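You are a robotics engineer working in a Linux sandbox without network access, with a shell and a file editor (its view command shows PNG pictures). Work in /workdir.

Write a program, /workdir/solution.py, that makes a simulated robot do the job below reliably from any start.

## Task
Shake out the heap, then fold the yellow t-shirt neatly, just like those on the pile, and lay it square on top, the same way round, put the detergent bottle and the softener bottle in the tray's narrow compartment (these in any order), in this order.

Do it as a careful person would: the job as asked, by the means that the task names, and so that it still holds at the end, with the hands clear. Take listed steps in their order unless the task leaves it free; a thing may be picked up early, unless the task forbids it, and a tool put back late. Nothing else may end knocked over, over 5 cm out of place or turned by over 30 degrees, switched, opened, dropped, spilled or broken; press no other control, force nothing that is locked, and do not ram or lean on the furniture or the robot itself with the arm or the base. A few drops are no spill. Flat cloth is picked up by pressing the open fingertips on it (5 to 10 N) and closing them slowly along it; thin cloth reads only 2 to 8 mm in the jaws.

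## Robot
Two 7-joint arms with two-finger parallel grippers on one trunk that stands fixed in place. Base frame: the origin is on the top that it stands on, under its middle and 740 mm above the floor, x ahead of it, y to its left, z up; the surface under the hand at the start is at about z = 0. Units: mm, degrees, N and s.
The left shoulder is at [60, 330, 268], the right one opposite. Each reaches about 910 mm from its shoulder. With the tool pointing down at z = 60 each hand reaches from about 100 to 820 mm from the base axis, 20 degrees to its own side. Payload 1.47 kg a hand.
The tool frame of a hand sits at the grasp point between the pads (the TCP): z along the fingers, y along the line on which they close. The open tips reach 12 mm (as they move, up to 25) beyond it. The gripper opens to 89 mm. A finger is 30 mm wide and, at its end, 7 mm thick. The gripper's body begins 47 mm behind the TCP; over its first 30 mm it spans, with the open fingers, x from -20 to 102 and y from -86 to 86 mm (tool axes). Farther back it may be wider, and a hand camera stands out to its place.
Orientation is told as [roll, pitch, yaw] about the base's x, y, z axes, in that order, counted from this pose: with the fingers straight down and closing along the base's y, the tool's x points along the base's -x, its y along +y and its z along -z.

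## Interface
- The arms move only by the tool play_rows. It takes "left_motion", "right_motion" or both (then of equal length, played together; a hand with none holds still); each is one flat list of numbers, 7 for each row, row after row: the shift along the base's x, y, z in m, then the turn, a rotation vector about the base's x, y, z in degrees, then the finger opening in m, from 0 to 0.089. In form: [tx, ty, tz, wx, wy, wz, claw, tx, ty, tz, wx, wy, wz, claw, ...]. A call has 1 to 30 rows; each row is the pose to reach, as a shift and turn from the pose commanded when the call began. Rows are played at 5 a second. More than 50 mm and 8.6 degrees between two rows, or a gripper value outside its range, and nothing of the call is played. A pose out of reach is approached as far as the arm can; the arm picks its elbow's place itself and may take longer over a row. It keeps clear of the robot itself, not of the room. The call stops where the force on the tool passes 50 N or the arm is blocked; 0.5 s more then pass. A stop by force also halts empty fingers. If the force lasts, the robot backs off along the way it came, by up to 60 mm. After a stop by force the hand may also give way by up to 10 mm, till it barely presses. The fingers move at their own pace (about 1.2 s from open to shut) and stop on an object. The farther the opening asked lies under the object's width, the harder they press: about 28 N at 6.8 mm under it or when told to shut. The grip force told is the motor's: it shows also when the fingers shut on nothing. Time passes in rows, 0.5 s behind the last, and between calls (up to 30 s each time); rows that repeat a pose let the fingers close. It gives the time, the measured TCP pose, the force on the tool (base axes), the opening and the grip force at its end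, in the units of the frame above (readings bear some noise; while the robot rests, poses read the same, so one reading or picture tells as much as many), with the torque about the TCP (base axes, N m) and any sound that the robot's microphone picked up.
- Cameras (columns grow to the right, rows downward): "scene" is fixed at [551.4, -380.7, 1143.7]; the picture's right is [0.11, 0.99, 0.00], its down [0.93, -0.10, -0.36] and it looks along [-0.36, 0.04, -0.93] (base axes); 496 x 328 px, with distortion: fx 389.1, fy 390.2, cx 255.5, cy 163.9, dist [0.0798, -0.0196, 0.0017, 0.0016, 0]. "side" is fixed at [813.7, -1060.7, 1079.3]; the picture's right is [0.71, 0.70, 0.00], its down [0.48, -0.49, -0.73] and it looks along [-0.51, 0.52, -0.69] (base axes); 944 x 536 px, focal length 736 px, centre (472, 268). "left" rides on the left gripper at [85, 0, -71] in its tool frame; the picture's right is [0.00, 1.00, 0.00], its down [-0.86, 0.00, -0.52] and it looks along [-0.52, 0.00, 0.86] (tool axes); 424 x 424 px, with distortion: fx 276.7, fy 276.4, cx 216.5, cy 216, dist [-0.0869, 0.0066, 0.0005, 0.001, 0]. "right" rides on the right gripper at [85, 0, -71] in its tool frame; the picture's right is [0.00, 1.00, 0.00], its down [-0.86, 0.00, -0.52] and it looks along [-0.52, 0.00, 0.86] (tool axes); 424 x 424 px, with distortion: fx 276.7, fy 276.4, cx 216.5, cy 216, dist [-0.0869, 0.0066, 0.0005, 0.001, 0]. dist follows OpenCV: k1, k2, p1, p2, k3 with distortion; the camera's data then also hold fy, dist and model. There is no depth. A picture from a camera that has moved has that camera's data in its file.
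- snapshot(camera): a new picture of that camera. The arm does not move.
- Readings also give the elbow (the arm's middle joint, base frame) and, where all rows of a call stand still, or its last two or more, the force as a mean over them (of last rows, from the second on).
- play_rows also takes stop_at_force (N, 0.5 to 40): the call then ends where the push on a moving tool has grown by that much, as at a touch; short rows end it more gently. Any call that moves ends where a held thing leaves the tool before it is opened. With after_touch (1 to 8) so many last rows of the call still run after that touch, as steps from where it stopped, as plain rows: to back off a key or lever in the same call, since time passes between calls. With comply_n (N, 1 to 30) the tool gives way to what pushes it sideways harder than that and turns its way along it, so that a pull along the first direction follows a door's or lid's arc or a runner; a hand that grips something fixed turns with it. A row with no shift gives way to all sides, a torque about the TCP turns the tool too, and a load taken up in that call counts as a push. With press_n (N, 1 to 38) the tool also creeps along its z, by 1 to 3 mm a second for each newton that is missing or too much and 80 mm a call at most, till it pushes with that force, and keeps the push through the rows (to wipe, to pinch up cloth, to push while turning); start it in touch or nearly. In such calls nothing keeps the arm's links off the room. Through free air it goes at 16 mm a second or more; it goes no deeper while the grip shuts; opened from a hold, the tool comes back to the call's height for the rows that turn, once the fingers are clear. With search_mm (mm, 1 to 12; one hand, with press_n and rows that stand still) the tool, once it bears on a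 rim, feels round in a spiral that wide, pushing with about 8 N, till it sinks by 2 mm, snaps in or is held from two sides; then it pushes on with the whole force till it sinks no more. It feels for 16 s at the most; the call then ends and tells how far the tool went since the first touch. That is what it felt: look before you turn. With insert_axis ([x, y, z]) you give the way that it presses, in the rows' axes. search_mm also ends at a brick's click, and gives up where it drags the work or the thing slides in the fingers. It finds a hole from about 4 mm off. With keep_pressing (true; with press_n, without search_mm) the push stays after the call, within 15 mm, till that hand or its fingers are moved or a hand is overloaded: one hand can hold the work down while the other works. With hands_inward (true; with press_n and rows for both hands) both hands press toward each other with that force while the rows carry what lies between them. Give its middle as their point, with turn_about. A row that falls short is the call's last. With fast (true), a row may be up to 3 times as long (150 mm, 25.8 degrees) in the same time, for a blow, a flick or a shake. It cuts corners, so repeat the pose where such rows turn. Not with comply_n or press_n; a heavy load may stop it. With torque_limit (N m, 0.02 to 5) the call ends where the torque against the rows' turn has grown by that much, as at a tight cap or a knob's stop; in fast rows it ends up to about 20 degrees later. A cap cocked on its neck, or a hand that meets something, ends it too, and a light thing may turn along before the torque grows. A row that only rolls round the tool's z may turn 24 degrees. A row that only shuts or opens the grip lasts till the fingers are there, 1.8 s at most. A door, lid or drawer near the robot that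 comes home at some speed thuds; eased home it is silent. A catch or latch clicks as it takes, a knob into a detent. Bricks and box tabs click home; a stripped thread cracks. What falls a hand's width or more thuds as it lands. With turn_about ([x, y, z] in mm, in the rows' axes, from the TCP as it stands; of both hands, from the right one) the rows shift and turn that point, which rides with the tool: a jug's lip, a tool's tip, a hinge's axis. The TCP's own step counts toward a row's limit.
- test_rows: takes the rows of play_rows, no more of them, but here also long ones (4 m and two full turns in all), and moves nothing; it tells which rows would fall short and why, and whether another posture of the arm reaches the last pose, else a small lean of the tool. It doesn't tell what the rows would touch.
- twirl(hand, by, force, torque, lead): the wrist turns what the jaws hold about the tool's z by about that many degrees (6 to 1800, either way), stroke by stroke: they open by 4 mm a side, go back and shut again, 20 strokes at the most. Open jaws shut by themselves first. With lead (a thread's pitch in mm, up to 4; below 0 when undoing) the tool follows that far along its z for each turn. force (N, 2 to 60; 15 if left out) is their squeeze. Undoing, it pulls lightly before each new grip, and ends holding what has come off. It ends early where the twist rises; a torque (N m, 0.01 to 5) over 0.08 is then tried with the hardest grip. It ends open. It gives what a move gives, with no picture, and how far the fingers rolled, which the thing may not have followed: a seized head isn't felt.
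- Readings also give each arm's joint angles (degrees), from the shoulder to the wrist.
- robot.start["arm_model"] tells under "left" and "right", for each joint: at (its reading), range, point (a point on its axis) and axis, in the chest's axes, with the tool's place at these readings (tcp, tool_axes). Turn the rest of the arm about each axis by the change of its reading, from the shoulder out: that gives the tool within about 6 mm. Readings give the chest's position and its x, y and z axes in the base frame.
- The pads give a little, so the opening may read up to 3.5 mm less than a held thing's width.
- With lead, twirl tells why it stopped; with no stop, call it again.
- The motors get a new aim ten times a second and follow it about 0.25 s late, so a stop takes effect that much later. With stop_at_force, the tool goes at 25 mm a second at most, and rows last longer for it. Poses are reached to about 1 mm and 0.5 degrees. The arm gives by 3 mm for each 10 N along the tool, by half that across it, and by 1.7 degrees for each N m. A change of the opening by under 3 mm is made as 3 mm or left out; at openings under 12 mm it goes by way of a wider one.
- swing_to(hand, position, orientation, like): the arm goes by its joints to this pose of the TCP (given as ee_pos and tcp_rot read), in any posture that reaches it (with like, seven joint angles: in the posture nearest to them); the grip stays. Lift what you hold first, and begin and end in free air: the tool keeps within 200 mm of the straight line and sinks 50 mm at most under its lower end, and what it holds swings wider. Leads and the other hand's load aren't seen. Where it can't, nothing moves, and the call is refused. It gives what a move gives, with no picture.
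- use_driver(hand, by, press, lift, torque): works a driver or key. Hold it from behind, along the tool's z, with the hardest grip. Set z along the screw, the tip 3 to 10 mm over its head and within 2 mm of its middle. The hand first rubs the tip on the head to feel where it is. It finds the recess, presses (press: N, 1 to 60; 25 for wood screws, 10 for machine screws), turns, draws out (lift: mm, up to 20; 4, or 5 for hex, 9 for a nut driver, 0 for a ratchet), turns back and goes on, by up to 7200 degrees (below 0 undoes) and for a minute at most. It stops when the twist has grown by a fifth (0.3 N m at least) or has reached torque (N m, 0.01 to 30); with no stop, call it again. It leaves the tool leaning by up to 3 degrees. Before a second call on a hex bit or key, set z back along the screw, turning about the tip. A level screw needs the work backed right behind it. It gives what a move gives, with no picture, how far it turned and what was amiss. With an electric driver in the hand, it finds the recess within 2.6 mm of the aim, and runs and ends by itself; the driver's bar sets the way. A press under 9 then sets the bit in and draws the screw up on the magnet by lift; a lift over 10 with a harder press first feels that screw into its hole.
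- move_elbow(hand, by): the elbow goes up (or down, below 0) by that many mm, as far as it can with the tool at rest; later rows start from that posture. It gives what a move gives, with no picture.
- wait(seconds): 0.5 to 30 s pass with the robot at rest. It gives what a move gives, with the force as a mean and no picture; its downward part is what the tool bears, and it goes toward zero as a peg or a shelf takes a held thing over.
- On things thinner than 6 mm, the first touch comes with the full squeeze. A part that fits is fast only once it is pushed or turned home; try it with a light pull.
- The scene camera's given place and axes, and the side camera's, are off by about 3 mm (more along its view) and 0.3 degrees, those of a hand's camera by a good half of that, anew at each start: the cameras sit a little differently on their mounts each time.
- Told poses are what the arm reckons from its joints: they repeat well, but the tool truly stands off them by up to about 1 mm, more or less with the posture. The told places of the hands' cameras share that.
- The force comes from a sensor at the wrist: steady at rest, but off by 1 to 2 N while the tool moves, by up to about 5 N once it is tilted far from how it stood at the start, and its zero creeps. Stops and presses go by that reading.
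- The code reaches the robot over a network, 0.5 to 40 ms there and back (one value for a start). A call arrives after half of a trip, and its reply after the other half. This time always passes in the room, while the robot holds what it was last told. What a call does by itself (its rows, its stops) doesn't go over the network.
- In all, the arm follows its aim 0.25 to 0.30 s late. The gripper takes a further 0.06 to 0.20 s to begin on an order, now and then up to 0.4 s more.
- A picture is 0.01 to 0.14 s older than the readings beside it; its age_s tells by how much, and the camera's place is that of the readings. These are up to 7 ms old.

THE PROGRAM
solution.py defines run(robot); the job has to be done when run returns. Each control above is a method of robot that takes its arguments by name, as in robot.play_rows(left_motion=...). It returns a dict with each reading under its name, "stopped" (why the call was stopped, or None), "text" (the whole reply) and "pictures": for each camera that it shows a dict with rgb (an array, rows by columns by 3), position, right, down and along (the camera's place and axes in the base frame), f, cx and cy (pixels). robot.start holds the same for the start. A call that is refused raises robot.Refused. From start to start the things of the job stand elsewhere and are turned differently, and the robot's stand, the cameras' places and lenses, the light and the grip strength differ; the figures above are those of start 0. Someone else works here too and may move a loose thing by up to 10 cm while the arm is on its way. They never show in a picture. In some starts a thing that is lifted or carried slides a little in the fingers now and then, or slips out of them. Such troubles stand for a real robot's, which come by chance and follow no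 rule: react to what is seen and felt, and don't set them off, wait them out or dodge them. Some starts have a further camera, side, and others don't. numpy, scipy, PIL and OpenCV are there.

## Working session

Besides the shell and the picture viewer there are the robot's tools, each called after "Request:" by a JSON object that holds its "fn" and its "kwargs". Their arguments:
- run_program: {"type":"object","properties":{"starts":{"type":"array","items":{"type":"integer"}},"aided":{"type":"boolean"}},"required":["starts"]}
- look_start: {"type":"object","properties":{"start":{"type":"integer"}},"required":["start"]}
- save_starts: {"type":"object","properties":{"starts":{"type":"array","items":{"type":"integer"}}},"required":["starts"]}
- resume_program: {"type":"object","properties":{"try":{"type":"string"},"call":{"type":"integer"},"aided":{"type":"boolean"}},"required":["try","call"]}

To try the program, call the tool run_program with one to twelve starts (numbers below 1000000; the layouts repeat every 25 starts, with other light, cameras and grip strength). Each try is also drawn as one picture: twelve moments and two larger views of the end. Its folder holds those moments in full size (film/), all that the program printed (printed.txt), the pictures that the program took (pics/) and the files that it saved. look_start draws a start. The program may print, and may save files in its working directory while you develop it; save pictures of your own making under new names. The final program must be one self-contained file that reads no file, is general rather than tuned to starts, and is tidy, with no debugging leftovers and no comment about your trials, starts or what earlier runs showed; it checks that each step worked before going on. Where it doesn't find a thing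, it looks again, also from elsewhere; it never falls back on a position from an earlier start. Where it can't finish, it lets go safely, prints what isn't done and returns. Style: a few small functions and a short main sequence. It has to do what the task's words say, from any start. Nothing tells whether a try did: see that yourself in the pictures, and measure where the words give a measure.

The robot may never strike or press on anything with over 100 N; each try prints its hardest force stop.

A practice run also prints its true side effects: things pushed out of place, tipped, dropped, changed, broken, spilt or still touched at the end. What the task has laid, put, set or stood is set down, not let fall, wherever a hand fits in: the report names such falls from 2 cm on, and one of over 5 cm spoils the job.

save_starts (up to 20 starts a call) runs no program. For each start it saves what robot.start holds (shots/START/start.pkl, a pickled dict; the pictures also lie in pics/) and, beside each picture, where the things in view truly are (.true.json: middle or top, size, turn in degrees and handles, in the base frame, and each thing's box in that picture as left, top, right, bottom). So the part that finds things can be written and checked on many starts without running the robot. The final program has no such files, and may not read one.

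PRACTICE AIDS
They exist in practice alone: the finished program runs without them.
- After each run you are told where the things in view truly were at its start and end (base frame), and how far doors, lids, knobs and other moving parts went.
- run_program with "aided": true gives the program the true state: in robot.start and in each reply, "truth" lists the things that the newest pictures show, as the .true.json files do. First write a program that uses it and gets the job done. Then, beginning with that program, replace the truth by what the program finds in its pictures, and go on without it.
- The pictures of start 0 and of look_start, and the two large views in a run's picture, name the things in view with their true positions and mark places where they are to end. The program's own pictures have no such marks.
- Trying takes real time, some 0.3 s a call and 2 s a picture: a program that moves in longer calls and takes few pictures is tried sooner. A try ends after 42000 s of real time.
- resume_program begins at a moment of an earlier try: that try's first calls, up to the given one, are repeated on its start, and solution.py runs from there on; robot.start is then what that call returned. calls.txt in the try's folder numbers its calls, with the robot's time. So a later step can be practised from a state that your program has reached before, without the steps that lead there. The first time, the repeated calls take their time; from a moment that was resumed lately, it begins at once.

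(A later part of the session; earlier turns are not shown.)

Request:
{"fn": "run_program", "kwargs": {"starts": [325,326,327,328,329,330,331,332,333,334,335,336], "aided": true}}

```text
start 325: the program ran to its end; ended at 564 s after 307 calls; force stops 0; side effects: none; picture: runs/027_start325/film.png
truly, at the start (base frame, mm): yellow t-shirt middle [-52.0, -624.0, 32.0], its own corners (two of the hem, then the upper outer ends) [[24.0, -647.0, 1.0], [-47.0, -629.0, 1.0], [-65.0, -514.0, 1.0], [-27.0, -715.0, 1.0]], the middle of its top edge [-123.0, -573.0, 5.0], 21% lying open; detergent bottle middle [376.0, -640.0, 64.0], turned 95.0 degrees; tray's narrow compartment top [198.0, 102.0, 4.0], turned 100.0 degrees; softener bottle middle [278.0, -657.0, 64.0], turned 106.0 degrees; folded yellow t-shirt middle [367.0, 134.0, 35.0], turned 101.0 degrees; folded yellow t-shirt middle [359.0, 127.0, 14.0], turned 100.0 degrees; brown offer tray middle [325.0, 125.0, 8.0], turned 100.0 degrees
truly, at the end (base frame, mm): yellow t-shirt middle [374.0, 139.0, 57.0], its own corners (two of the hem, then the upper outer ends) [[297.0, 119.0, 50.0], [281.0, 131.0, 47.0], [359.0, 126.0, 61.0], [329.0, 194.0, 47.0]], the middle of its top edge [261.0, 121.0, 47.0], 27% lying open; detergent bottle middle [195.0, 132.0, 68.0], turned -175.0 degrees; tray's narrow compartment top [199.0, 102.0, 4.0], turned 100.0 degrees; softener bottle middle [211.0, 41.0, 68.0], turned -64.0 degrees; folded yellow t-shirt middle [367.0, 134.0, 35.0], turned 101.0 degrees; folded yellow t-shirt middle [359.0, 126.0, 14.0], turned 100.0 degrees; brown offer tray middle [325.0, 125.0, 8.0], turned 100.0 degrees
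truly, parts that move: door lever turns from 0 (shut) to 40 (open) degrees: -0 at the start, -0 to -0 on the way, -0 at the end
MODE 0 check
Starting the shirt again: practice: check
Starting the shirt again: the hem does not show
Starting the shirt again: the hem does not show

start 326: the program ran to its end; ended at 441 s after 246 calls; force stops 0; side effects: none; picture: runs/027_start326/film.png
truly, at the start (base frame, mm): yellow t-shirt middle [-13.0, -678.0, 32.0], its own corners (two of the hem, then the upper outer ends) [[65.0, -661.0, 1.0], [-5.0, -680.0, 1.0], [-77.0, -588.0, 1.0], [54.0, -745.0, 1.0]], the middle of its top edge [-99.0, -668.0, 5.0], 20% lying open; detergent bottle middle [380.0, -658.0, 64.0], turned 109.0 degrees; tray's narrow compartment top [204.0, 181.0, 4.0], turned 84.0 degrees; softener bottle middle [265.0, -627.0, 64.0], turned 61.0 degrees; folded yellow t-shirt middle [375.0, 166.0, 35.0], turned 85.0 degrees; folded yellow t-shirt middle [369.0, 170.0, 14.0], turned 84.0 degrees; brown offer tray middle [332.0, 169.0, 8.0], turned 84.0 degrees
truly, at the end (base frame, mm): yellow t-shirt middle [384.0, 174.0, 57.0], its own corners (two of the hem, then the upper outer ends) [[296.0, 185.0, 47.0], [294.0, 199.0, 47.0], [372.0, 150.0, 54.0], [351.0, 239.0, 47.0]], the middle of its top edge [269.0, 186.0, 49.0], 28% lying open; detergent bottle middle [195.0, 124.0, 68.0], turned -159.0 degrees; tray's narrow compartment top [204.0, 181.0, 4.0], turned 84.0 degrees; softener bottle middle [204.0, 215.0, 68.0], turned 165.0 degrees; folded yellow t-shirt middle [376.0, 166.0, 35.0], turned 85.0 degrees; folded yellow t-shirt middle [369.0, 170.0, 14.0], turned 84.0 degrees; brown offer tray middle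 [332.0, 168.0, 8.0], turned 84.0 degrees
MODE 1 facedown
Starting the shirt again: the front of the shirt does not show
Going for a bottle again: stopped in row 11 (right hand): the held thing left the tool; the commanded pose is now the measured one

start 327: the program ran to its end; ended at 504 s after 258 calls; force stops 0; side effects: none; picture: runs/027_start327/film.png
truly, at the start (base frame, mm): yellow t-shirt middle [-25.0, -558.0, 32.0], its own corners (two of the hem, then the upper outer ends) [[54.0, -569.0, 1.0], [-19.0, -562.0, 1.0], [-54.0, -451.0, 1.0], [14.0, -644.0, 1.0]], the middle of its top edge [-103.0, -518.0, 5.0], 21% lying open; detergent bottle middle [439.0, -654.0, 64.0], turned 101.0 degrees; tray's narrow compartment top [215.0, 173.0, 4.0], turned 90.0 degrees; softener bottle middle [309.0, -655.0, 64.0], turned 109.0 degrees; folded yellow t-shirt middle [387.0, 174.0, 35.0], turned 90.0 degrees; folded yellow t-shirt middle [380.0, 173.0, 14.0], turned 89.0 degrees; brown offer tray middle [344.0, 173.0, 8.0], turned 90.0 degrees
truly, at the end (base frame, mm): yellow t-shirt middle [418.0, -267.0, -10.0], its own corners (two of the hem, then the upper outer ends) [[551.0, -111.0, -120.0], [556.0, -410.0, -114.0], [306.0, -398.0, 3.0], [356.0, -104.0, 1.0]], the middle of its top edge [236.0, -280.0, 2.0], 68% lying open; detergent bottle middle [218.0, 198.0, 68.0], turned -169.0 degrees; tray's narrow compartment top [215.0, 173.0, 4.0], turned 90.0 degrees; softener bottle middle [218.0, 107.0, 68.0], turned -71.0 degrees; folded yellow t-shirt middle [387.0, 174.0, 35.0], turned 90.0 degrees; folded yellow t-shirt middle [380.0, 173.0, 14.0], turned 89.0 degrees; brown offer tray middle [344.0, 173.0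, 8.0], turned 90.0 degrees
MODE 2 ('stack', 2, 'left')
Starting the shirt again: practice: hand opened
Starting the shirt again: the hem does not show
Starting the shirt again: the hem does not show
Starting the shirt again: the front of the shirt does not show
Not done: the shirt could not be folded neatly onto the pile

start 328: the program ran to its end; ended at 476 s after 248 calls; force stops 0; side effects: none; picture: runs/027_start328/film.png
truly, at the start (base frame, mm): yellow t-shirt middle [37.0, -564.0, 32.0], its own corners (two of the hem, then the upper outer ends) [[116.0, -567.0, 1.0], [43.0, -568.0, 1.0], [-2.0, -461.0, 1.0], [84.0, -646.0, 1.0]], the middle of its top edge [-44.0, -533.0, 5.0], 21% lying open; detergent bottle middle [531.0, -630.0, 64.0], turned 75.0 degrees; tray's narrow compartment top [300.0, 149.0, 4.0], turned 95.0 degrees; softener bottle middle [439.0, -651.0, 64.0], turned 98.0 degrees; folded yellow t-shirt middle [471.0, 166.0, 35.0], turned 96.0 degrees; brown offer tray middle [428.0, 161.0, 8.0], turned 95.0 degrees; folded yellow t-shirt middle [462.0, 161.0, 14.0], turned 95.0 degrees
truly, at the end (base frame, mm): yellow t-shirt middle [428.0, -263.0, 5.0], its own corners (two of the hem, then the upper outer ends) [[650.0, -105.0, 1.0], [632.0, -390.0, 8.0], [351.0, -421.0, 1.0], [342.0, -109.0, 1.0]], the middle of its top edge [230.0, -267.0, 2.0], 88% lying open; detergent bottle middle [297.0, 178.0, 68.0], turned 158.0 degrees; tray's narrow compartment top [300.0, 149.0, 4.0], turned 95.0 degrees; softener bottle middle [305.0, 89.0, 68.0], turned 66.0 degrees; folded yellow t-shirt middle [471.0, 166.0, 35.0], turned 96.0 degrees; folded yellow t-shirt middle [462.0, 161.0, 14.0], turned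 95.0 degrees; brown offer tray middle [428.0, 161.0, 8.0], turned 95.0 degrees
MODE 3 ('stack', 4, 'right')
Starting the shirt again: practice: hand opened
Starting the shirt again: the fingers do not catch the cloth
Starting the shirt again: the hem does not show
Starting the shirt again: the front of the shirt does not show
Not done: the shirt could not be folded neatly onto the pile
Going for a bottle again: stopped in row 16 (right hand): the held thing left the tool; the commanded pose is now the measured one
Going for a bottle again: stopped in row 10 (right hand): the held thing left the tool; the commanded pose is now the measured one

start 329: the program ran to its end; ended at 356 s after 191 calls; force stops 0; side effects: none; picture: runs/027_start329/film.png
truly, at the start (base frame, mm): yellow t-shirt middle [72.0, -638.0, 32.0], its own corners (two of the hem, then the upper outer ends) [[151.0, -631.0, 1.0], [79.0, -642.0, 1.0], [19.0, -542.0, 1.0], [130.0, -713.0, 1.0]], the middle of its top edge [-13.0, -619.0, 5.0], 21% lying open; detergent bottle middle [539.0, -630.0, 64.0], turned 75.0 degrees; tray's narrow compartment top [296.0, 155.0, 4.0], turned 92.0 degrees; softener bottle middle [355.0, -641.0, 64.0], turned 111.0 degrees; folded yellow t-shirt middle [468.0, 162.0, 35.0], turned 92.0 degrees; folded yellow t-shirt middle [459.0, 159.0, 14.0], turned 91.0 degrees; brown offer tray middle [425.0, 159.0, 8.0], turned 92.0 degrees; door lever middle [-222.0, -1011.0, 281.0], turned to -0.0 degrees (shut 0.0, open 40.0)
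truly, at the end (base frame, mm): yellow t-shirt middle [481.0, 164.0, 57.0], its own corners (two of the hem, then the upper outer ends) [[404.0, 166.0, 47.0], [379.0, 176.0, 47.0], [466.0, 149.0, 60.0], [446.0, 225.0, 47.0]], the middle of its top edge [369.0, 156.0, 54.0], 27% lying open; detergent bottle middle [293.0, 180.0, 68.0], turned -103.0 degrees; tray's narrow compartment top [296.0, 155.0, 4.0], turned 92.0 degrees; softener bottle middle [297.0, 89.0, 68.0], turned -67.0 degrees; folded yellow t-shirt middle [468.0, 161.0, 35.0], turned 92.0 degrees; folded yellow t-shirt middle [459.0, 159.0, 14.0], turned 91.0 degrees; brown offer tray middle [425.0, 158.0, 8.0], turned 92.0 degrees
truly, parts that move: door lever turns from 0 (shut) to 40 (open) degrees: -0 at the start, -0 to -0 on the way, -0 at the end
MODE 4 ('lay_flat', 2, 'left')
Starting the shirt again: practice: hand opened

start 330: the program ran to its end; ended at 446 s after 265 calls; force stops 0; side effects: none; picture: runs/027_start330/film.png
truly, at the start (base frame, mm): yellow t-shirt middle [66.0, -649.0, 32.0], its own corners (two of the hem, then the upper outer ends) [[144.0, -635.0, 1.0], [73.0, -651.0, 1.0], [5.0, -557.0, 1.0], [130.0, -718.0, 1.0]], the middle of its top edge [-20.0, -636.0, 5.0], 20% lying open; detergent bottle middle [513.0, -639.0, 64.0], turned 114.0 degrees; tray's narrow compartment top [293.0, 143.0, 4.0], turned 90.0 degrees; softener bottle middle [374.0, -628.0, 64.0], turned 98.0 degrees; folded yellow t-shirt middle [465.0, 146.0, 35.0], turned 91.0 degrees; folded yellow t-shirt middle [458.0, 145.0, 14.0], turned 90.0 degrees; brown offer tray middle [422.0, 144.0, 8.0], turned 90.0 degrees
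truly, at the end (base frame, mm): yellow t-shirt middle [475.0, 144.0, 56.0], its own corners (two of the hem, then the upper outer ends) [[392.0, 139.0, 49.0], [384.0, 162.0, 47.0], [454.0, 116.0, 54.0], [444.0, 207.0, 47.0]], the middle of its top edge [360.0, 143.0, 47.0], 28% lying open; detergent bottle middle [293.0, 168.0, 68.0], turned -63.0 degrees; tray's narrow compartment top [294.0, 143.0, 4.0], turned 90.0 degrees; softener bottle middle [293.0, 74.0, 68.0], turned -45.0 degrees; folded yellow t-shirt middle [466.0, 146.0, 35.0], turned 91.0 degrees; folded yellow t-shirt middle [458.0, 145.0, 14.0], turned 90.0 degrees; brown offer tray middle [422.0, 144.0, 8.0], turned 90.0 degrees
truly, parts that move: door lever turns from 0 (shut) to 40 (open) degrees: -0 at the start, -0 to -0 on the way, -0 at the end
MODE 5 ('halve', 2, 'right')
Starting the shirt again: practice: hand opened
Going for a bottle again: stopped in row 1 (right hand): the held thing left the tool; the commanded pose is now the measured one
Going for a bottle again: stopped in row 1 (right hand): the held thing left the tool; the commanded pose is now the measured one
Going for a bottle again: stopped in row 8 (right hand): the held thing left the tool; the commanded pose is now the measured one
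Going for a bottle again: stopped in row 1 (right hand): the held thing left the tool; the commanded pose is now the measured one
Going for a bottle again: stopped in row 1 (right hand): the held thing left the tool; the commanded pose is now the measured one

start 331: the program ran to its end; ended at 532 s after 276 calls; force stops 0; side effects: none; picture: runs/027_start331/film.png
truly, at the start (base frame, mm): yellow t-shirt middle [44.0, -648.0, 32.0], its own corners (two of the hem, then the upper outer ends) [[123.0, -647.0, 1.0], [50.0, -652.0, 1.0], [-2.0, -548.0, 1.0], [96.0, -727.0, 1.0]], the middle of its top edge [-39.0, -622.0, 5.0], 21% lying open; detergent bottle middle [423.0, -660.0, 64.0], turned 79.0 degrees; tray's narrow compartment top [198.0, 204.0, 4.0], turned 78.0 degrees; softener bottle middle [287.0, -651.0, 64.0], turned 97.0 degrees; folded yellow t-shirt middle [366.0, 168.0, 35.0], turned 78.0 degrees; folded yellow t-shirt middle [360.0, 174.0, 14.0], turned 77.0 degrees; brown offer tray middle [324.0, 176.0, 8.0], turned 78.0 degrees
truly, at the end (base frame, mm): yellow t-shirt middle [376.0, 166.0, 57.0], its own corners (two of the hem, then the upper outer ends) [[292.0, 188.0, 51.0], [282.0, 202.0, 47.0], [368.0, 150.0, 58.0], [361.0, 234.0, 47.0]], the middle of its top edge [267.0, 187.0, 53.0], 26% lying open; detergent bottle middle [206.0, 231.0, 68.0], turned -112.0 degrees; tray's narrow compartment top [198.0, 204.0, 4.0], turned 78.0 degrees; softener bottle middle [184.0, 142.0, 68.0], turned -95.0 degrees; folded yellow t-shirt middle [367.0, 168.0, 35.0], turned 78.0 degrees; folded yellow t-shirt middle [361.0, 174.0, 14.0], turned 77.0 degrees; brown offer tray middle [324.0, 176.0, 8.0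], turned 78.0 degrees
MODE 6 top
Starting the shirt again: practice: hand opened
Starting the shirt again: the front of the shirt does not show
Starting the shirt again: the controller broke the call off; the robot may have moved

start 332: the program ran to its end; ended at 568 s after 299 calls; force stops 0; side effects: none; picture: runs/027_start332/film.png
truly, at the start (base frame, mm): yellow t-shirt middle [91.0, -563.0, 32.0], its own corners (two of the hem, then the upper outer ends) [[165.0, -591.0, 1.0], [95.0, -569.0, 1.0], [85.0, -453.0, 1.0], [110.0, -656.0, 1.0]], the middle of its top edge [23.0, -509.0, 5.0], 21% lying open; detergent bottle middle [557.0, -633.0, 64.0], turned 75.0 degrees; tray's narrow compartment top [303.0, 153.0, 4.0], turned 84.0 degrees; softener bottle middle [368.0, -634.0, 64.0], turned 87.0 degrees; folded yellow t-shirt middle [474.0, 137.0, 35.0], turned 84.0 degrees; folded yellow t-shirt middle [468.0, 141.0, 14.0], turned 83.0 degrees; brown offer tray middle [431.0, 140.0, 8.0], turned 84.0 degrees; door lever middle [-222.0, -1011.0, 281.0], turned to -0.0 degrees (shut 0.0, open 40.0)
truly, at the end (base frame, mm): yellow t-shirt middle [480.0, 133.0, 57.0], its own corners (two of the hem, then the upper outer ends) [[401.0, 135.0, 50.0], [416.0, 176.0, 54.0], [449.0, 100.0, 54.0], [449.0, 179.0, 46.0]], the middle of its top edge [360.0, 148.0, 47.0], 29% lying open; detergent bottle middle [305.0, 182.0, 68.0], turned -105.0 degrees; tray's narrow compartment top [304.0, 153.0, 4.0], turned 84.0 degrees; softener bottle middle [291.0, 89.0, 68.0], turned 77.0 degrees; folded yellow t-shirt middle [474.0, 138.0, 35.0], turned 84.0 degrees; folded yellow t-shirt middle [468.0, 141.0, 14.0], turned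 83.0 degrees; brown offer tray middle [431.0, 140.0, 8.0], turned 84.0 degrees
truly, parts that move: door lever turns from 0 (shut) to 40 (open) degrees: -0 at the start, -0 to -0 on the way, -0 at the end
MODE 7 ('spread', 2, 'right')
Starting the shirt again: practice: hand opened
Starting the shirt again: the front of the shirt does not show
Starting the shirt again: the front of the shirt does not show
Going for a bottle again: stopped in row 6 (right hand): the held thing left the tool; the commanded pose is now the measured one
Going for a bottle again: stopped in row 30 (right hand): the held thing left the tool; the commanded pose is now the measured one

start 333: the program ran to its end; ended at 499 s after 256 calls; force stops 0; side effects: none; picture: runs/027_start333/film.png
truly, at the start (base frame, mm): yellow t-shirt middle [52.0, -559.0, 32.0], its own corners (two of the hem, then the upper outer ends) [[130.0, -575.0, 1.0], [57.0, -564.0, 1.0], [29.0, -451.0, 1.0], [85.0, -648.0, 1.0]], the middle of its top edge [-24.0, -516.0, 5.0], 21% lying open; detergent bottle middle [506.0, -631.0, 64.0], turned 84.0 degrees; tray's narrow compartment top [310.0, 144.0, 4.0], turned 86.0 degrees; softener bottle middle [387.0, -647.0, 64.0], turned 79.0 degrees; folded yellow t-shirt middle [482.0, 133.0, 35.0], turned 86.0 degrees; folded yellow t-shirt middle [475.0, 136.0, 14.0], turned 85.0 degrees; brown offer tray middle [438.0, 135.0, 8.0], turned 86.0 degrees; door lever middle [-222.0, -1011.0, 281.0], turned to -0.0 degrees (shut 0.0, open 40.0)
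truly, at the end (base frame, mm): yellow t-shirt middle [255.0, -255.0, 12.0], its own corners (two of the hem, then the upper outer ends) [[185.0, -496.0, 7.0], [358.0, -355.0, 2.0], [233.0, -124.0, 1.0], [400.0, -258.0, 9.0]], the middle of its top edge [224.0, -93.0, 8.0], 45% lying open; detergent bottle middle [311.0, 177.0, 68.0], turned 162.0 degrees; tray's narrow compartment top [310.0, 144.0, 4.0], turned 86.0 degrees; softener bottle middle [305.0, 84.0, 68.0], turned -104.0 degrees; folded yellow t-shirt middle [482.0, 133.0, 35.0], turned 86.0 degrees; folded yellow t-shirt middle [475.0, 136.0, 14.0], turned 85.0 degrees; brown offer tray middle [438.0, 135.0, 8.0], turned 86.0 degrees
truly, parts that move: door lever turns from 0 (shut) to 40 (open) degrees: -0 at the start, -0 to -0 on the way, -0 at the end
MODE 8 ('stack', 3, 'left')
Starting the shirt again: practice: hand opened
Starting the shirt again: the hem does not show
Starting the shirt again: the hem does not show
Starting the shirt again: the hem does not show
Not done: the shirt could not be folded neatly onto the pile

start 334: the program ran to its end; ended at 553 s after 278 calls; force stops 0; side effects: none; picture: runs/027_start334/film.png
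truly, at the start (base frame, mm): yellow t-shirt middle [-62.0, -656.0, 32.0], its own corners (two of the hem, then the upper outer ends) [[16.0, -641.0, 1.0], [-55.0, -658.0, 1.0], [-123.0, -564.0, 1.0], [3.0, -725.0, 1.0]], the middle of its top edge [-148.0, -644.0, 5.0], 21% lying open; detergent bottle middle [394.0, -654.0, 64.0], turned 69.0 degrees; tray's narrow compartment top [211.0, 164.0, 4.0], turned 87.0 degrees; softener bottle middle [287.0, -659.0, 64.0], turned 89.0 degrees; folded yellow t-shirt middle [382.0, 155.0, 35.0], turned 87.0 degrees; folded yellow t-shirt middle [375.0, 157.0, 14.0], turned 86.0 degrees; brown offer tray middle [339.0, 156.0, 8.0], turned 87.0 degrees
truly, at the end (base frame, mm): yellow t-shirt middle [419.0, -268.0, -10.0], its own corners (two of the hem, then the upper outer ends) [[542.0, -106.0, -113.0], [547.0, -404.0, -122.0], [327.0, -431.0, 2.0], [336.0, -116.0, 1.0]], the middle of its top edge [236.0, -277.0, 2.0], 70% lying open; detergent bottle middle [211.0, 191.0, 68.0], turned 154.0 degrees; tray's narrow compartment top [211.0, 164.0, 4.0], turned 87.0 degrees; softener bottle middle [207.0, 100.0, 68.0], turned -95.0 degrees; folded yellow t-shirt middle [382.0, 156.0, 35.0], turned 87.0 degrees; folded yellow t-shirt middle [376.0, 157.0, 14.0], turned 86.0 degrees; brown offer tray middle [339.0, 156.0, 8.0], turned 87.0 degrees
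truly, parts that move: door lever turns from 0 (shut) to 40 (open) degrees: -0 at the start, -0 to -0 on the way, -0 at the end
MODE 9 check
Starting the shirt again: the controller broke the call off; the robot may have moved
Starting the shirt again: practice: check
Starting the shirt again: the hem does not show
Starting the shirt again: the front of the shirt does not show
Not done: the shirt could not be folded neatly onto the pile

start 335: the program ran to its end; ended at 315 s after 178 calls; force stops 0; side effects: none; picture: runs/027_start335/film.png
truly, at the start (base frame, mm): yellow t-shirt middle [-60.0, -575.0, 32.0], its own corners (two of the hem, then the upper outer ends) [[18.0, -563.0, 1.0], [-53.0, -577.0, 1.0], [-119.0, -481.0, 1.0], [2.0, -646.0, 1.0]], the middle of its top edge [-146.0, -560.0, 5.0], 21% lying open; detergent bottle middle [413.0, -630.0, 64.0], turned 62.0 degrees; tray's narrow compartment top [196.0, 191.0, 4.0], turned 83.0 degrees; softener bottle middle [294.0, -642.0, 64.0], turned 102.0 degrees; folded yellow t-shirt middle [367.0, 171.0, 35.0], turned 83.0 degrees; folded yellow t-shirt middle [361.0, 176.0, 14.0], turned 82.0 degrees; brown offer tray middle [324.0, 174.0, 8.0], turned 83.0 degrees
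truly, at the end (base frame, mm): yellow t-shirt middle [383.0, 169.0, 57.0], its own corners (two of the hem, then the upper outer ends) [[287.0, 175.0, 47.0], [303.0, 183.0, 47.0], [360.0, 168.0, 58.0], [366.0, 233.0, 47.0]], the middle of its top edge [271.0, 178.0, 48.0], 27% lying open; detergent bottle middle [197.0, 217.0, 68.0], turned 140.0 degrees; tray's narrow compartment top [197.0, 191.0, 4.0], turned 83.0 degrees; softener bottle middle [188.0, 127.0, 67.0], turned -88.0 degrees; folded yellow t-shirt middle [367.0, 171.0, 35.0], turned 83.0 degrees; folded yellow t-shirt middle [361.0, 176.0, 14.0], turned 82.0 degrees; brown offer tray middle [324.0, 174.0, 8.0], turned 83.0 degrees
MODE 10 ('lay_flat', 3, 'right')
Starting the shirt again: practice: hand opened

start 336: the program ran to its end; ended at 241 s after 131 calls; force stops 0; side effects: none; picture: runs/027_start336/film.png
truly, at the start (base frame, mm): yellow t-shirt middle [-34.0, -647.0, 32.0], its own corners (two of the hem, then the upper outer ends) [[43.0, -627.0, 1.0], [-27.0, -649.0, 1.0], [-102.0, -560.0, 1.0], [35.0, -711.0, 1.0]], the middle of its top edge [-121.0, -641.0, 5.0], 20% lying open; detergent bottle middle [431.0, -633.0, 64.0], turned 59.0 degrees; tray's narrow compartment top [197.0, 164.0, 4.0], turned 88.0 degrees; softener bottle middle [290.0, -635.0, 64.0], turned 60.0 degrees; folded yellow t-shirt middle [369.0, 160.0, 35.0], turned 89.0 degrees; folded yellow t-shirt middle [362.0, 161.0, 14.0], turned 88.0 degrees; brown offer tray middle [326.0, 160.0, 8.0], turned 88.0 degrees
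truly, at the end (base frame, mm): yellow t-shirt middle [400.0, 10.0, 27.0], its own corners (two of the hem, then the upper outer ends) [[314.0, 5.0, 1.0], [309.0, 45.0, 17.0], [398.0, 43.0, 12.0], [396.0, -30.0, 1.0]], the middle of its top edge [292.0, -8.0, 22.0], 17% lying open; detergent bottle middle [195.0, 191.0, 68.0], turned -121.0 degrees; tray's narrow compartment top [197.0, 164.0, 4.0], turned 88.0 degrees; softener bottle middle [191.0, 98.0, 68.0], turned -119.0 degrees; folded yellow t-shirt middle [369.0, 160.0, 35.0], turned 89.0 degrees; folded yellow t-shirt middle [362.0, 161.0, 14.0], turned 88.0 degrees; brown offer tray middle [326.0, 160.0, 8.0], turned 88.0 degrees
MODE 11 ('stack', 2, 'both')
Starting the shirt again: practice: hand opened
Starting the shirt again: the shirt is not to be seen
Starting the shirt again: the shirt is not to be seen
Starting the shirt again: the shirt is not to be seen
Not done: the shirt could not be folded neatly onto the pile
Going for a bottle again: stopped in row 1 (right hand): the held thing left the tool; the commanded pose is now the measured one
```

```bash
cd /workdir; cp dev/rel_026.py solution.py; for s in 331 334; do echo == $s; grep -n -B12 -A6 "broke" runs/027_start$s/log.txt | cut -c1-220; grep -n -i "broke\|refus" runs/027_start$s/calls.txt | cut -c1-300; done; echo; grep -n -B8 -A4 "broke" runs/025_start131/log.txt | cut -c1-220; head -5 runs/027_start331/calls.txt | cut -c1-300
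```

```text
== 331
96-halve 0.9 [ 226. -268.    0.] 0.0 [ 451. -256.    0.] 308.0 [139.2  14.3   0. ]
97-TIME pinched 220.7 4936 call 106
98-   l [ 446. -136.    3.] -87 [ 0. -1.] F [ 0.4 -0.8  6.6] w 3.5 q [ 15  51  45  92 -42  54 -12]
99-   r [ 459. -378.    3.] -87 [0. 0.] F [-0.3  0.2  5.9] w 4.8 q [-54  15  45 143 -23  28  97]
100-TRUTH hang_side [[266, -405, 101], [276, -103, 81], [265, -63, 154], [212, -375, 133], [249, -239, 74]] {'top_z': 298.0, 'lies_open': 0.13}
101-PIC hang_side call 109
102-TRUTH C [[339, -401, 1], [302, -99, 8], [406, -62, 1], [334, -380, 27], [281, -235, 2]] {'top_z': 34.0, 'lies_open': 0.5}
103-PIC C call 114
104-stack 0.95 [ 273.1 -237.1    0. ] -0.0 226.86 -2.87 314.0
105-TRUTH tray [[339, -401, 1], [302, -99, 8], [406, -62, 1], [334, -380, 27], [281, -235, 2]] {'top_z': 34.0, 'lies_open': 0.5}
106-PIC tray call 115
107-tray 0.99 [199.  205.5   0. ] -13.0
108:FAILED the controller broke the call off; the robot may have moved
109-TIME failed 251.5 5868 call 117
110-   l [ 318. -166.    6.] 0 [ 5. -1.] F [-0.3  0.5  2.1] w 6.4 q [ 24  41  44 108 -46  47  94]
111-   r [ 483. -160.    6.] 0 [-5.  0.] F [-0.6  0.   3.5] w 7.2 q [-25  29  46 126 -28  42  41]
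112-TRUTH find [[339, -391, 1], [281, -210, 12], [365, -115, 2], [332, -370, 27], [265, -232, 5]] {'top_z': 51.0, 'lies_open': 0.34}
113-PIC find7 call 122
114-TRUTH find [[339, -391, 1], [281, -210, 12], [365, -115, 2], [332, -370, 27], [265, -232, 5]] {'top_z': 51.0, 'lies_open': 0.34}
== 334
35-halve 0.98 [ 214. -260.    0.] 2.0 [ 439.1 -258.8    0. ] 317.95 [142.1  -6.2   0. ]
36-TIME pinched 87.3 1957 call 40
37-   l [ 439. -134.    2.] -90 [-0. -0.] F [-0.7  0.2  7.2] w 4.8 q [ 45  40   7  96  -6  45 -35]
38-   r [ 441. -387.    2.] -90 [0. 0.] F [-0.2  0.   5.7] w 5.5 q [-63  14  52 146 -24  27  99]
39-TRUTH hang_side [[273, -389, 83], [288, -95, 84], [261, -57, 150], [257, -418, 148], [251, -234, 78]] {'top_z': 299.0, 'lies_open': 0.14}
40-PIC hang_side call 43
41-TRUTH C [[305, -394, 7], [304, -94, 2], [394, -57, 1], [400, -429, 1], [284, -235, 4]] {'top_z': 28.0, 'lies_open': 0.53}
42-PIC C call 48
43-stack 0.95 [ 274.6 -236.8    0. ] -0.0 227.44 -1.19 322.0
44-TRUTH tray [[305, -394, 7], [304, -94, 2], [394, -57, 1], [400, -429, 1], [284, -235, 4]] {'top_z': 28.0, 'lies_open': 0.53}
45-PIC tray call 49
46-tray 0.99 [209.9 164.    0. ] -3.0
47:FAILED the controller broke the call off; the robot may have moved
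48-TIME failed 118.9 2910 call 51
49-   l [ 321. -163.    6.] 0 [ 5. -1.] F [0.6 0.  2.1] w 7.1 q [ 54  31  10 110 -16  37  75]
50-   r [ 485. -159.    5.] 0 [-5. -0.] F [-0.7  0.   3. ] w 6.9 q [-27  30  48 125 -31  43  43]
51-TIME unwound 127.4 3031 call 56
52-   l [414. 155. 364.] 0 [14.  1.] F [ 0.4 -0.2 -0.6] w 88.3 q [ 36 -26  -4 120 -10  75  34]
53-   r [ 482. -281.  464.] 0 [ 4. -0.] F [-0.1  0.  -0.1] w 88.8 q [  5  -6   2  81   0 101   7]

14-   r [ 361. -540.   65.] 20 [-0.  0.] F [ 0.   0.2 -0.2] w 2.4 q [-41  -5   6 148   1  37 -56]
15-span 421.15 0.15
16-span 451.15 0.65
17-span 466.15 1.25
18-span 481.15 2.2
19-TRUTH A [[472, -418, 3], [482, -112, 11], [221, -39, 10], [207, -494, 15], [297, -261, 6]] {'top_z': 25.0, 'lies_open': 0.69}
20-PIC A call 26
21-hem 0.96 [ 482. -266.    0.] 180.0
22:FAILED the controller broke the call off; the robot may have moved
23-TIME failed 52.1 1967 call 28
24-   l [ 452. -155.    3.] 90 [ 0. -0.] F [-0.1  0.3  1.4] w 29.6 q [ 53  43  -2  88   2  48 140]
25-   r [ 452. -378.    3.] -90 [-0.  0.] F [ 0.2 -0.1  0.6] w 29.6 q [-55  14  46 144 -21  28  98]
26-TRUTH find [[394, -398, 21], [397, -105, 27], [226, -40, 7], [226, -493, 15], [313, -256, 6]] {'top_z': 37.0, 'lies_open': 0.51}
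1 3.2 s play_rows
2 3.2 s snapshot
3 5.5 s play_rows
4 5.6 s snapshot
5 7.2 s play_rows
```

```bash
cd /workdir; for s in 325 326 327 328 329 330 331 332 333 334 335 336; do echo == $s; grep "^MODE\|^FAILED\|^hem\|^CHECK\|^PIC [ABC]" runs/027_start$s/log.txt | cut -c1-100 | tr '\n' '|' | sed 's/ call [0-9]*//g; s/PIC //g' ; echo; done
```

```text
== 325
MODE 0 check|A|hem 0.95 [ 474. -266.    0.] -178.0|B|C|CHECK [-6.3  2.1  5.2 -4.5] print [-10.6 -10.3]|FAILED practice: check|A2|hem 0.6 [ 366. -264.    0.] 180.0|A3|hem 0.47 [ 370. -316.    0.] -172.0|A4|hem 0.53 [ 318. -298.    0.] -160.0|FAILED the hem does not show|A5|hem 0.53 [ 396. -306.    0.] 158.0|A6|hem 0.62 [ 458. -232.    0.] -178.0|A7|hem 0.61 [ 462. -320.    0.] 174.0|FAILED the hem does not show|A8|hem 0.82 [ 486. -276.    0.] 180.0|B2|C2|CHECK [-5.1  5.8  0.5 -2. ] print [-13.4  -1.5]|CHECK [-3.4  4.4  3.5 -0.9] print [-11.1  -0.9]|
== 326
MODE 1 facedown|A|hem 0.66 [ 478. -330.    0.] 162.0|A2|hem 0.98 [ 522. -250.    0.] -178.0|B|FAILED the front of the shirt does not show|A3|hem 0.61 [ 318. -286.    0.] 158.0|A4|hem 0.61 [ 444. -296.    0.] 172.0|A5|hem 0.97 [ 504. -292.    0.] 180.0|B2|C|CHECK [-10.1   4.5  -0.7  11.9] print [-10.3  -0.6]|CHECK [-4.6  4.5  0.1 12.5] print [-8.1  0.8]|FAILED stopped in row 11 (right hand): the held thing left the tool; the commanded pose is now the m|
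== 327
MODE 2 ('stack', 2, 'left')|A|hem 0.92 [ 478. -256.    0.] -178.0|B|C|FAILED practice: hand opened|A2|hem 0.49 [ 382. -302.    0.] 162.0|A3|hem 0.44 [ 380. -284.    0.] 160.0|A4|hem 0.49 [ 224. -490.    0.] 150.0|FAILED the hem does not show|A5|hem 0.43 [ 282. -246.    0.] 170.0|A6|hem 0.68 [ 456. -304.    0.] 178.0|A7|hem 0.74 [ 534. -294.    0.] -176.0|FAILED the hem does not show|A8|hem 0.63 [ 412. -320.    0.] 164.0|A9|hem 0.93 [ 474. -318.    0.] 170.0|B2|FAILED the front of the shirt does not show|
== 328
MODE 3 ('stack', 4, 'right')|A|hem 0.94 [ 484. -276.    0.] 178.0|B|C|FAILED practice: hand opened|FAILED the fingers do not catch the cloth|A2|hem 0.46 [ 378. -432.    0.] 150.0|A3|hem 0.69 [ 472. -294.    0.] 170.0|A4|hem 0.63 [ 460. -350.    0.] 164.0|FAILED the hem does not show|A5|hem 0.62 [ 460. -322.    0.] 170.0|A6|hem 0.95 [ 490. -302.    0.] 178.0|B2|FAILED the front of the shirt does not show|FAILED stopped in row 16 (right hand): the held thing left the tool; the commanded pose is now the m|FAILED stopped in row 10 (right hand): the held thing left the tool; the commanded pose is now the m|
== 329
MODE 4 ('lay_flat', 2, 'left')|A|hem 0.96 [ 468. -284.    0.] 178.0|FAILED practice: hand opened|A2|hem 0.64 [ 404. -288.    0.] 170.0|A3|hem 0.96 [ 478. -298.    0.] 176.0|B|C|CHECK [-7.   2.8  0.8  2.5] print [-2.3 -4.3]|CHECK [-3.8  0.6  0.7  2.4] print [-0.6 -3.7]|
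== 330
MODE 5 ('halve', 2, 'right')|A|hem 0.98 [ 476. -260.    0.] -178.0|B|FAILED practice: hand opened|A2|hem 0.98 [ 496. -266.    0.] 180.0|B2|C|CHECK [-8.   1.2 -1.6  2. ] print [-10.4  -3.9]|CHECK [-8.  -0.2  0.   6. ] print [-7.4 -4.2]|FAILED stopped in row 1 (right hand): the held thing left the tool; the commanded pose is now the me|FAILED stopped in row 1 (right hand): the held thing left the tool; the commanded pose is now the me|FAILED stopped in row 8 (right hand): the held thing left the tool; the commanded pose is now the me|FAILED stopped in row 1 (right hand): the held thing left the tool; the commanded pose is now the me|FAILED stopped in row 1 (right hand): the held thing left the tool; the commanded pose is now the me|
== 331
MODE 6 top|FAILED practice: hand opened|A|hem 0.66 [ 402. -316.    0.] -172.0|A2|hem 0.97 [ 502. -282.    0.] -178.0|B|FAILED the front of the shirt does not show|A3|hem 0.98 [ 544. -268.    0.] -176.0|B2|C|FAILED the controller broke theoff; the robot may have moved|A4|hem 0.67 [ 418. -334.    0.] 164.0|A5|hem 0.98 [ 512. -284.    0.] 180.0|B3|C2|CHECK [-4.   1.9 -0.7 -4.6] print [-6.3 -3.3]|CHECK [-2.7  0.1  0.5 -2.9] print [-4.5 -0.9]|
== 332
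MODE 7 ('spread', 2, 'right')|FAILED practice: hand opened|A|hem 0.91 [ 406. -390.    0.] 162.0|B|FAILED the front of the shirt does not show|A2|hem 0.62 [ 460. -308.    0.] 166.0|A3|hem 0.97 [ 500. -268.    0.] 180.0|B2|FAILED the front of the shirt does not show|A4|hem 0.62 [ 456. -260.    0.] -172.0|A5|hem 0.97 [ 508. -300.    0.] 178.0|B3|C|CHECK [-12.7  -5.3  -1.3   3.2] print [-14.    3.9]|CHECK [-11.8 -12.2  -1.6   7.3] print [-13.2   1.5]|FAILED stopped in row 6 (right hand): the held thing left the tool; the commanded pose is now the me|FAILED stopped in row 30 (right hand): the held thing left the tool; the commanded pose is now the m|
== 333
MODE 8 ('stack', 3, 'left')|A|hem 0.96 [ 504. -284.    0.] 176.0|B|C|FAILED practice: hand opened|A2|hem 0.61 [ 396. -296.    0.] 156.0|A3|hem 0.59 [ 430. -304.    0.] 160.0|A4|hem 0.62 [ 444. -268.    0.] 172.0|FAILED the hem does not show|A5|hem 0.6 [ 356. -310.    0.] 150.0|A6|hem 0.45 [ 374. -276.    0.] 150.0|A7|hem 0.56 [ 454. -210.    0.] -152.0|FAILED the hem does not show|A8|hem 0.66 [ 338. -398.    0.] 150.0|A9|hem 0.74 [ 438. -250.    0.] -160.0|A10|hem 0.49 [ 348. -346.    0.] 150.0|FAILED the hem does not show|
== 334
MODE 9 check|A|hem 0.97 [ 468. -274.    0.] -178.0|B|C|FAILED the controller broke theoff; the robot may have moved|A2|hem 0.64 [ 412. -256.    0.] 176.0|A3|hem 0.98 [ 474. -304.    0.] 174.0|B2|C2|CHECK [ 0.1  0.8 -0.3 -1.5] print [-6.1 -4.7]|FAILED practice: check|A4|hem 0.68 [ 380. -374.    0.] 150.0|A5|hem 0.58 [ 434. -272.    0.] 170.0|A6|hem 0.64 [ 434. -282.    0.] 172.0|FAILED the hem does not show|A7|hem 0.62 [ 436. -294.    0.] 168.0|A8|hem 0.95 [ 486. -290.    0.] 176.0|B3|FAILED the front of the shirt does not show|
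== 335
MODE 10 ('lay_flat', 3, 'right')|A|hem 0.93 [ 480. -268.    0.] 180.0|FAILED practice: hand opened|A2|hem 0.96 [ 464. -316.    0.] 176.0|B|C|CHECK [ 8.9  1.4  0.  -2.9] print [-5.1 -4.9]|CHECK [ 9.4 -1.1  1.6 -0.4] print [-1.8 -5.7]|
== 336
MODE 11 ('stack', 2, 'both')|A|hem 0.96 [ 482. -274.    0.] 178.0|B|C|FAILED practice: hand opened|FAILED the shirt is not to be seen|FAILED the shirt is not to be seen|FAILED the shirt is not to be seen|FAILED stopped in row 1 (right hand): the held thing left the tool; the commanded pose is now the me|
```

```bash
cd /workdir; nproc; for s in 325 326 327 328 329 330 331 332 333 334 335 336; do echo -n "$s: "; grep "^TIME" runs/027_start$s/log.txt | awk '{n=NF; printf "%s/%d(%d) ", $2, $(n-2)-p, $n; p=$(n-2)}' | cut -c1-600; echo; done; sed -n 110,122p runs/027_start331/calls.txt;  sed -n 44,54p runs/027_start334/calls.txt; sed -n 25,32p runs/025_start131/calls.txt
```

```text
2
325: pinched/237(9) pinched/611(17) pinched/653(29) hem/194(32) laid/146(34) pinched/344(41) pinched/414(53) over/267(56) unwound/374(63) failed/4(67) pinched/421(76) pinched/857(84) pinched/696(95) pinched/827(108) failed/346(118) pinched/259(127) pinched/504(135) pinched/637(147) pinched/571(159) failed/247(170) pinched/61(179) pinched/434(187) pinched/268(198) hem/109(201) laid/73(203) pinched/340(210) pinched/267(222) over/216(225) stop/367(237) stop/93(240) stop/72(243) stop/68(246) stop/89(249) stop/76(252) stop/63(255) stop/66(258) stop/43(261) gripped/48(276) stop/31(282) down/0(282) grippe

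326: pinched/226(9) pinched/635(17) pinched/604(30) pinched/478(42) hem/170(45) laid/121(47) failed/93(51) pinched/111(60) pinched/528(68) pinched/573(81) pinched/912(94) unwound/377(102) pinched/262(106) hem/184(109) laid/94(111) pinched/372(118) pinched/395(130) over/238(133) stop/517(145) stop/123(148) stop/144(151) stop/131(154) stop/142(157) stop/136(160) stop/121(163) stop/122(166) stop/115(169) gripped/72(186) stop/50(192) down/0(192) gripped/43(204) stop/9(206) failed/0(206) gripped/42(218) upright/39(220) stop/7(221) down/0(221) gripped/40(233) stop/35(240) down/0(240) final/14(246) 

327: pinched/248(9) pinched/479(17) pinched/749(29) hem/202(32) laid/140(34) pinched/576(41) unwound/476(49) pinched/257(54) failed/161(58) pinched/224(70) pinched/335(73) pinched/577(81) pinched/587(93) pinched/649(105) failed/673(116) pinched/115(125) pinched/777(133) pinched/775(144) pinched/459(157) failed/216(167) pinched/93(176) pinched/504(184) unwound/148(193) pinched/175(197) pinched/292(209) hem/93(212) laid/69(214) failed/65(218) gripped/30(227) stop/43(233) down/0(233) gripped/50(245) stop/54(252) down/0(252) final/17(258) 

328: pinched/216(9) pinched/652(17) pinched/414(28) hem/215(31) laid/145(33) pinched/366(40) pinched/389(52) over/256(55) failed/341(60) pinched/460(72) pinched/411(75) pinched/368(78) failed/100(79) pinched/334(90) pinched/501(98) pinched/609(110) pinched/587(122) failed/360(131) pinched/302(140) pinched/479(148) unwound/392(156) pinched/243(160) pinched/431(172) hem/101(175) laid/65(177) failed/36(181) gripped/36(190) stop/47(196) down/0(196) gripped/38(208) stop/12(210) failed/0(210) gripped/38(221) stop/11(223) failed/0(223) unwound/17(230) gripped/26(235) stop/47(242) down/0(242) final/12(248)

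329: pinched/133(9) pinched/609(17) pinched/520(29) failed/271(34) pinched/605(46) pinched/537(54) pinched/524(65) pinched/590(78) hem/165(81) laid/192(83) pinched/366(90) pinched/827(102) over/209(105) unwound/383(112) stop/84(118) stop/110(121) stop/132(124) stop/125(127) stop/107(130) stop/155(133) stop/166(136) stop/128(139) stop/151(142) gripped/79(157) stop/69(164) down/0(164) gripped/55(178) stop/63(185) down/0(185) final/20(191) 

330: pinched/207(9) pinched/450(17) pinched/515(28) hem/212(31) laid/131(33) pinched/309(40) failed/211(46) pinched/426(58) pinched/531(66) pinched/402(78) hem/135(81) laid/128(83) pinched/300(90) pinched/546(102) over/246(105) stop/427(117) stop/104(120) stop/108(123) stop/120(126) stop/118(129) stop/133(132) stop/112(135) stop/107(138) stop/79(141) gripped/72(156) stop/4(157) failed/0(157) unwound/18(164) gripped/25(169) stop/56(176) down/0(176) gripped/53(190) stop/3(191) failed/0(191) gripped/45(204) stop/9(206) failed/0(206) gripped/47(221) stop/3(222) failed/0(222) gripped/43(237) stop/4(238)

331: pinched/223(9) failed/171(13) pinched/283(24) pinched/566(32) pinched/644(44) pinched/691(57) hem/149(60) laid/91(62) failed/93(66) pinched/108(75) pinched/530(83) pinched/665(94) hem/154(97) laid/99(99) pinched/469(106) failed/932(117) pinched/268(129) pinched/633(137) unwound/344(146) pinched/346(150) pinched/764(162) hem/130(165) laid/85(167) pinched/292(174) pinched/427(186) over/128(189) stop/230(201) stop/95(204) stop/94(207) stop/72(210) stop/71(213) stop/75(216) stop/57(219) stop/57(222) stop/63(225) gripped/63(240) stop/61(247) down/0(247) gripped/56(261) stop/54(268) down/0(268) fina

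332: pinched/235(9) pinched/591(17) failed/239(24) pinched/689(36) pinched/504(39) pinched/582(47) pinched/476(59) hem/188(62) laid/160(64) failed/94(68) pinched/251(77) pinched/712(85) pinched/641(97) pinched/599(109) hem/149(112) laid/111(114) failed/38(118) pinched/183(127) pinched/708(135) pinched/508(146) pinched/525(158) hem/113(161) laid/91(163) pinched/184(170) pinched/316(182) over/179(185) stop/259(197) stop/71(200) stop/61(203) stop/66(206) stop/110(209) stop/83(212) stop/59(215) stop/49(218) stop/51(221) gripped/46(236) stop/18(239) failed/0(239) unwound/13(243) gripped/30(254) stop/26(

333: pinched/245(9) pinched/607(17) pinched/432(29) hem/186(32) laid/126(34) pinched/337(41) pinched/756(53) over/180(56) failed/94(60) pinched/337(72) pinched/351(80) pinched/599(91) pinched/535(103) failed/310(112) pinched/118(121) pinched/535(129) pinched/537(142) pinched/693(155) failed/413(164) pinched/243(173) pinched/486(181) pinched/432(192) pinched/524(205) failed/227(215) gripped/26(224) stop/33(230) down/0(230) gripped/36(242) stop/37(249) down/0(249) unwound/14(254) final/2(256) 

334: pinched/226(9) pinched/463(17) pinched/553(28) hem/196(31) laid/133(33) pinched/386(40) failed/953(51) unwound/121(56) pinched/182(64) pinched/389(72) pinched/704(84) pinched/693(96) hem/197(99) laid/123(101) pinched/529(108) pinched/605(120) over/254(123) failed/457(133) pinched/523(142) pinched/467(150) pinched/442(162) pinched/510(175) failed/219(186) pinched/147(195) pinched/369(203) pinched/229(214) pinched/501(226) hem/112(229) laid/88(231) failed/46(235) gripped/28(244) stop/31(250) down/0(250) gripped/37(262) stop/32(269) down/0(269) unwound/14(274) final/1(276) 

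335: pinched/257(9) pinched/518(17) pinched/586(29) hem/166(32) failed/98(36) pinched/484(48) pinched/536(56) pinched/586(68) hem/132(71) laid/77(73) pinched/311(80) unwound/313(88) pinched/251(93) over/250(96) stop/447(108) stop/117(111) stop/125(114) stop/128(117) stop/116(120) stop/143(123) stop/128(126) stop/94(129) stop/103(132) gripped/64(147) stop/42(153) down/0(153) gripped/46(165) stop/52(172) down/0(172) final/14(178) 

336: pinched/129(9) pinched/652(17) pinched/612(29) hem/184(32) laid/137(34) pinched/362(41) pinched/635(53) failed/193(57) failed/16(63) failed/7(67) failed/10(71) gripped/28(80) stop/56(87) down/0(87) gripped/43(99) stop/5(101) failed/0(101) gripped/59(117) stop/53(125) down/0(125) final/14(131) 

110 226.8 s play_rows
111 228.2 s play_rows
112 229.9 s play_rows
113 232.4 s play_rows
114 232.4 s snapshot
115 232.6 s snapshot
116 235.8 s play_rows
117 237.6 s play_rows
118 251.5 s wait
119 253.8 s play_rows
120 255.2 s play_rows
121 256.8 s play_rows
122 259.0 s play_rows
44 93.9 s play_rows
45 96.0 s play_rows
46 97.0 s play_rows
47 99.5 s play_rows
48 99.5 s snapshot
49 99.6 s snapshot
50 102.5 s play_rows
51 104.3 s play_rows
52 118.9 s wait
53 120.3 s play_rows
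54 121.7 s play_rows
25 47.7 s play_rows
26 47.7 s snapshot
27 50.4 s play_rows
28 52.1 s play_rows
29 64.7 s play_rows
30 66.0 s play_rows
31 67.8 s play_rows
32 69.4 s play_rows
```

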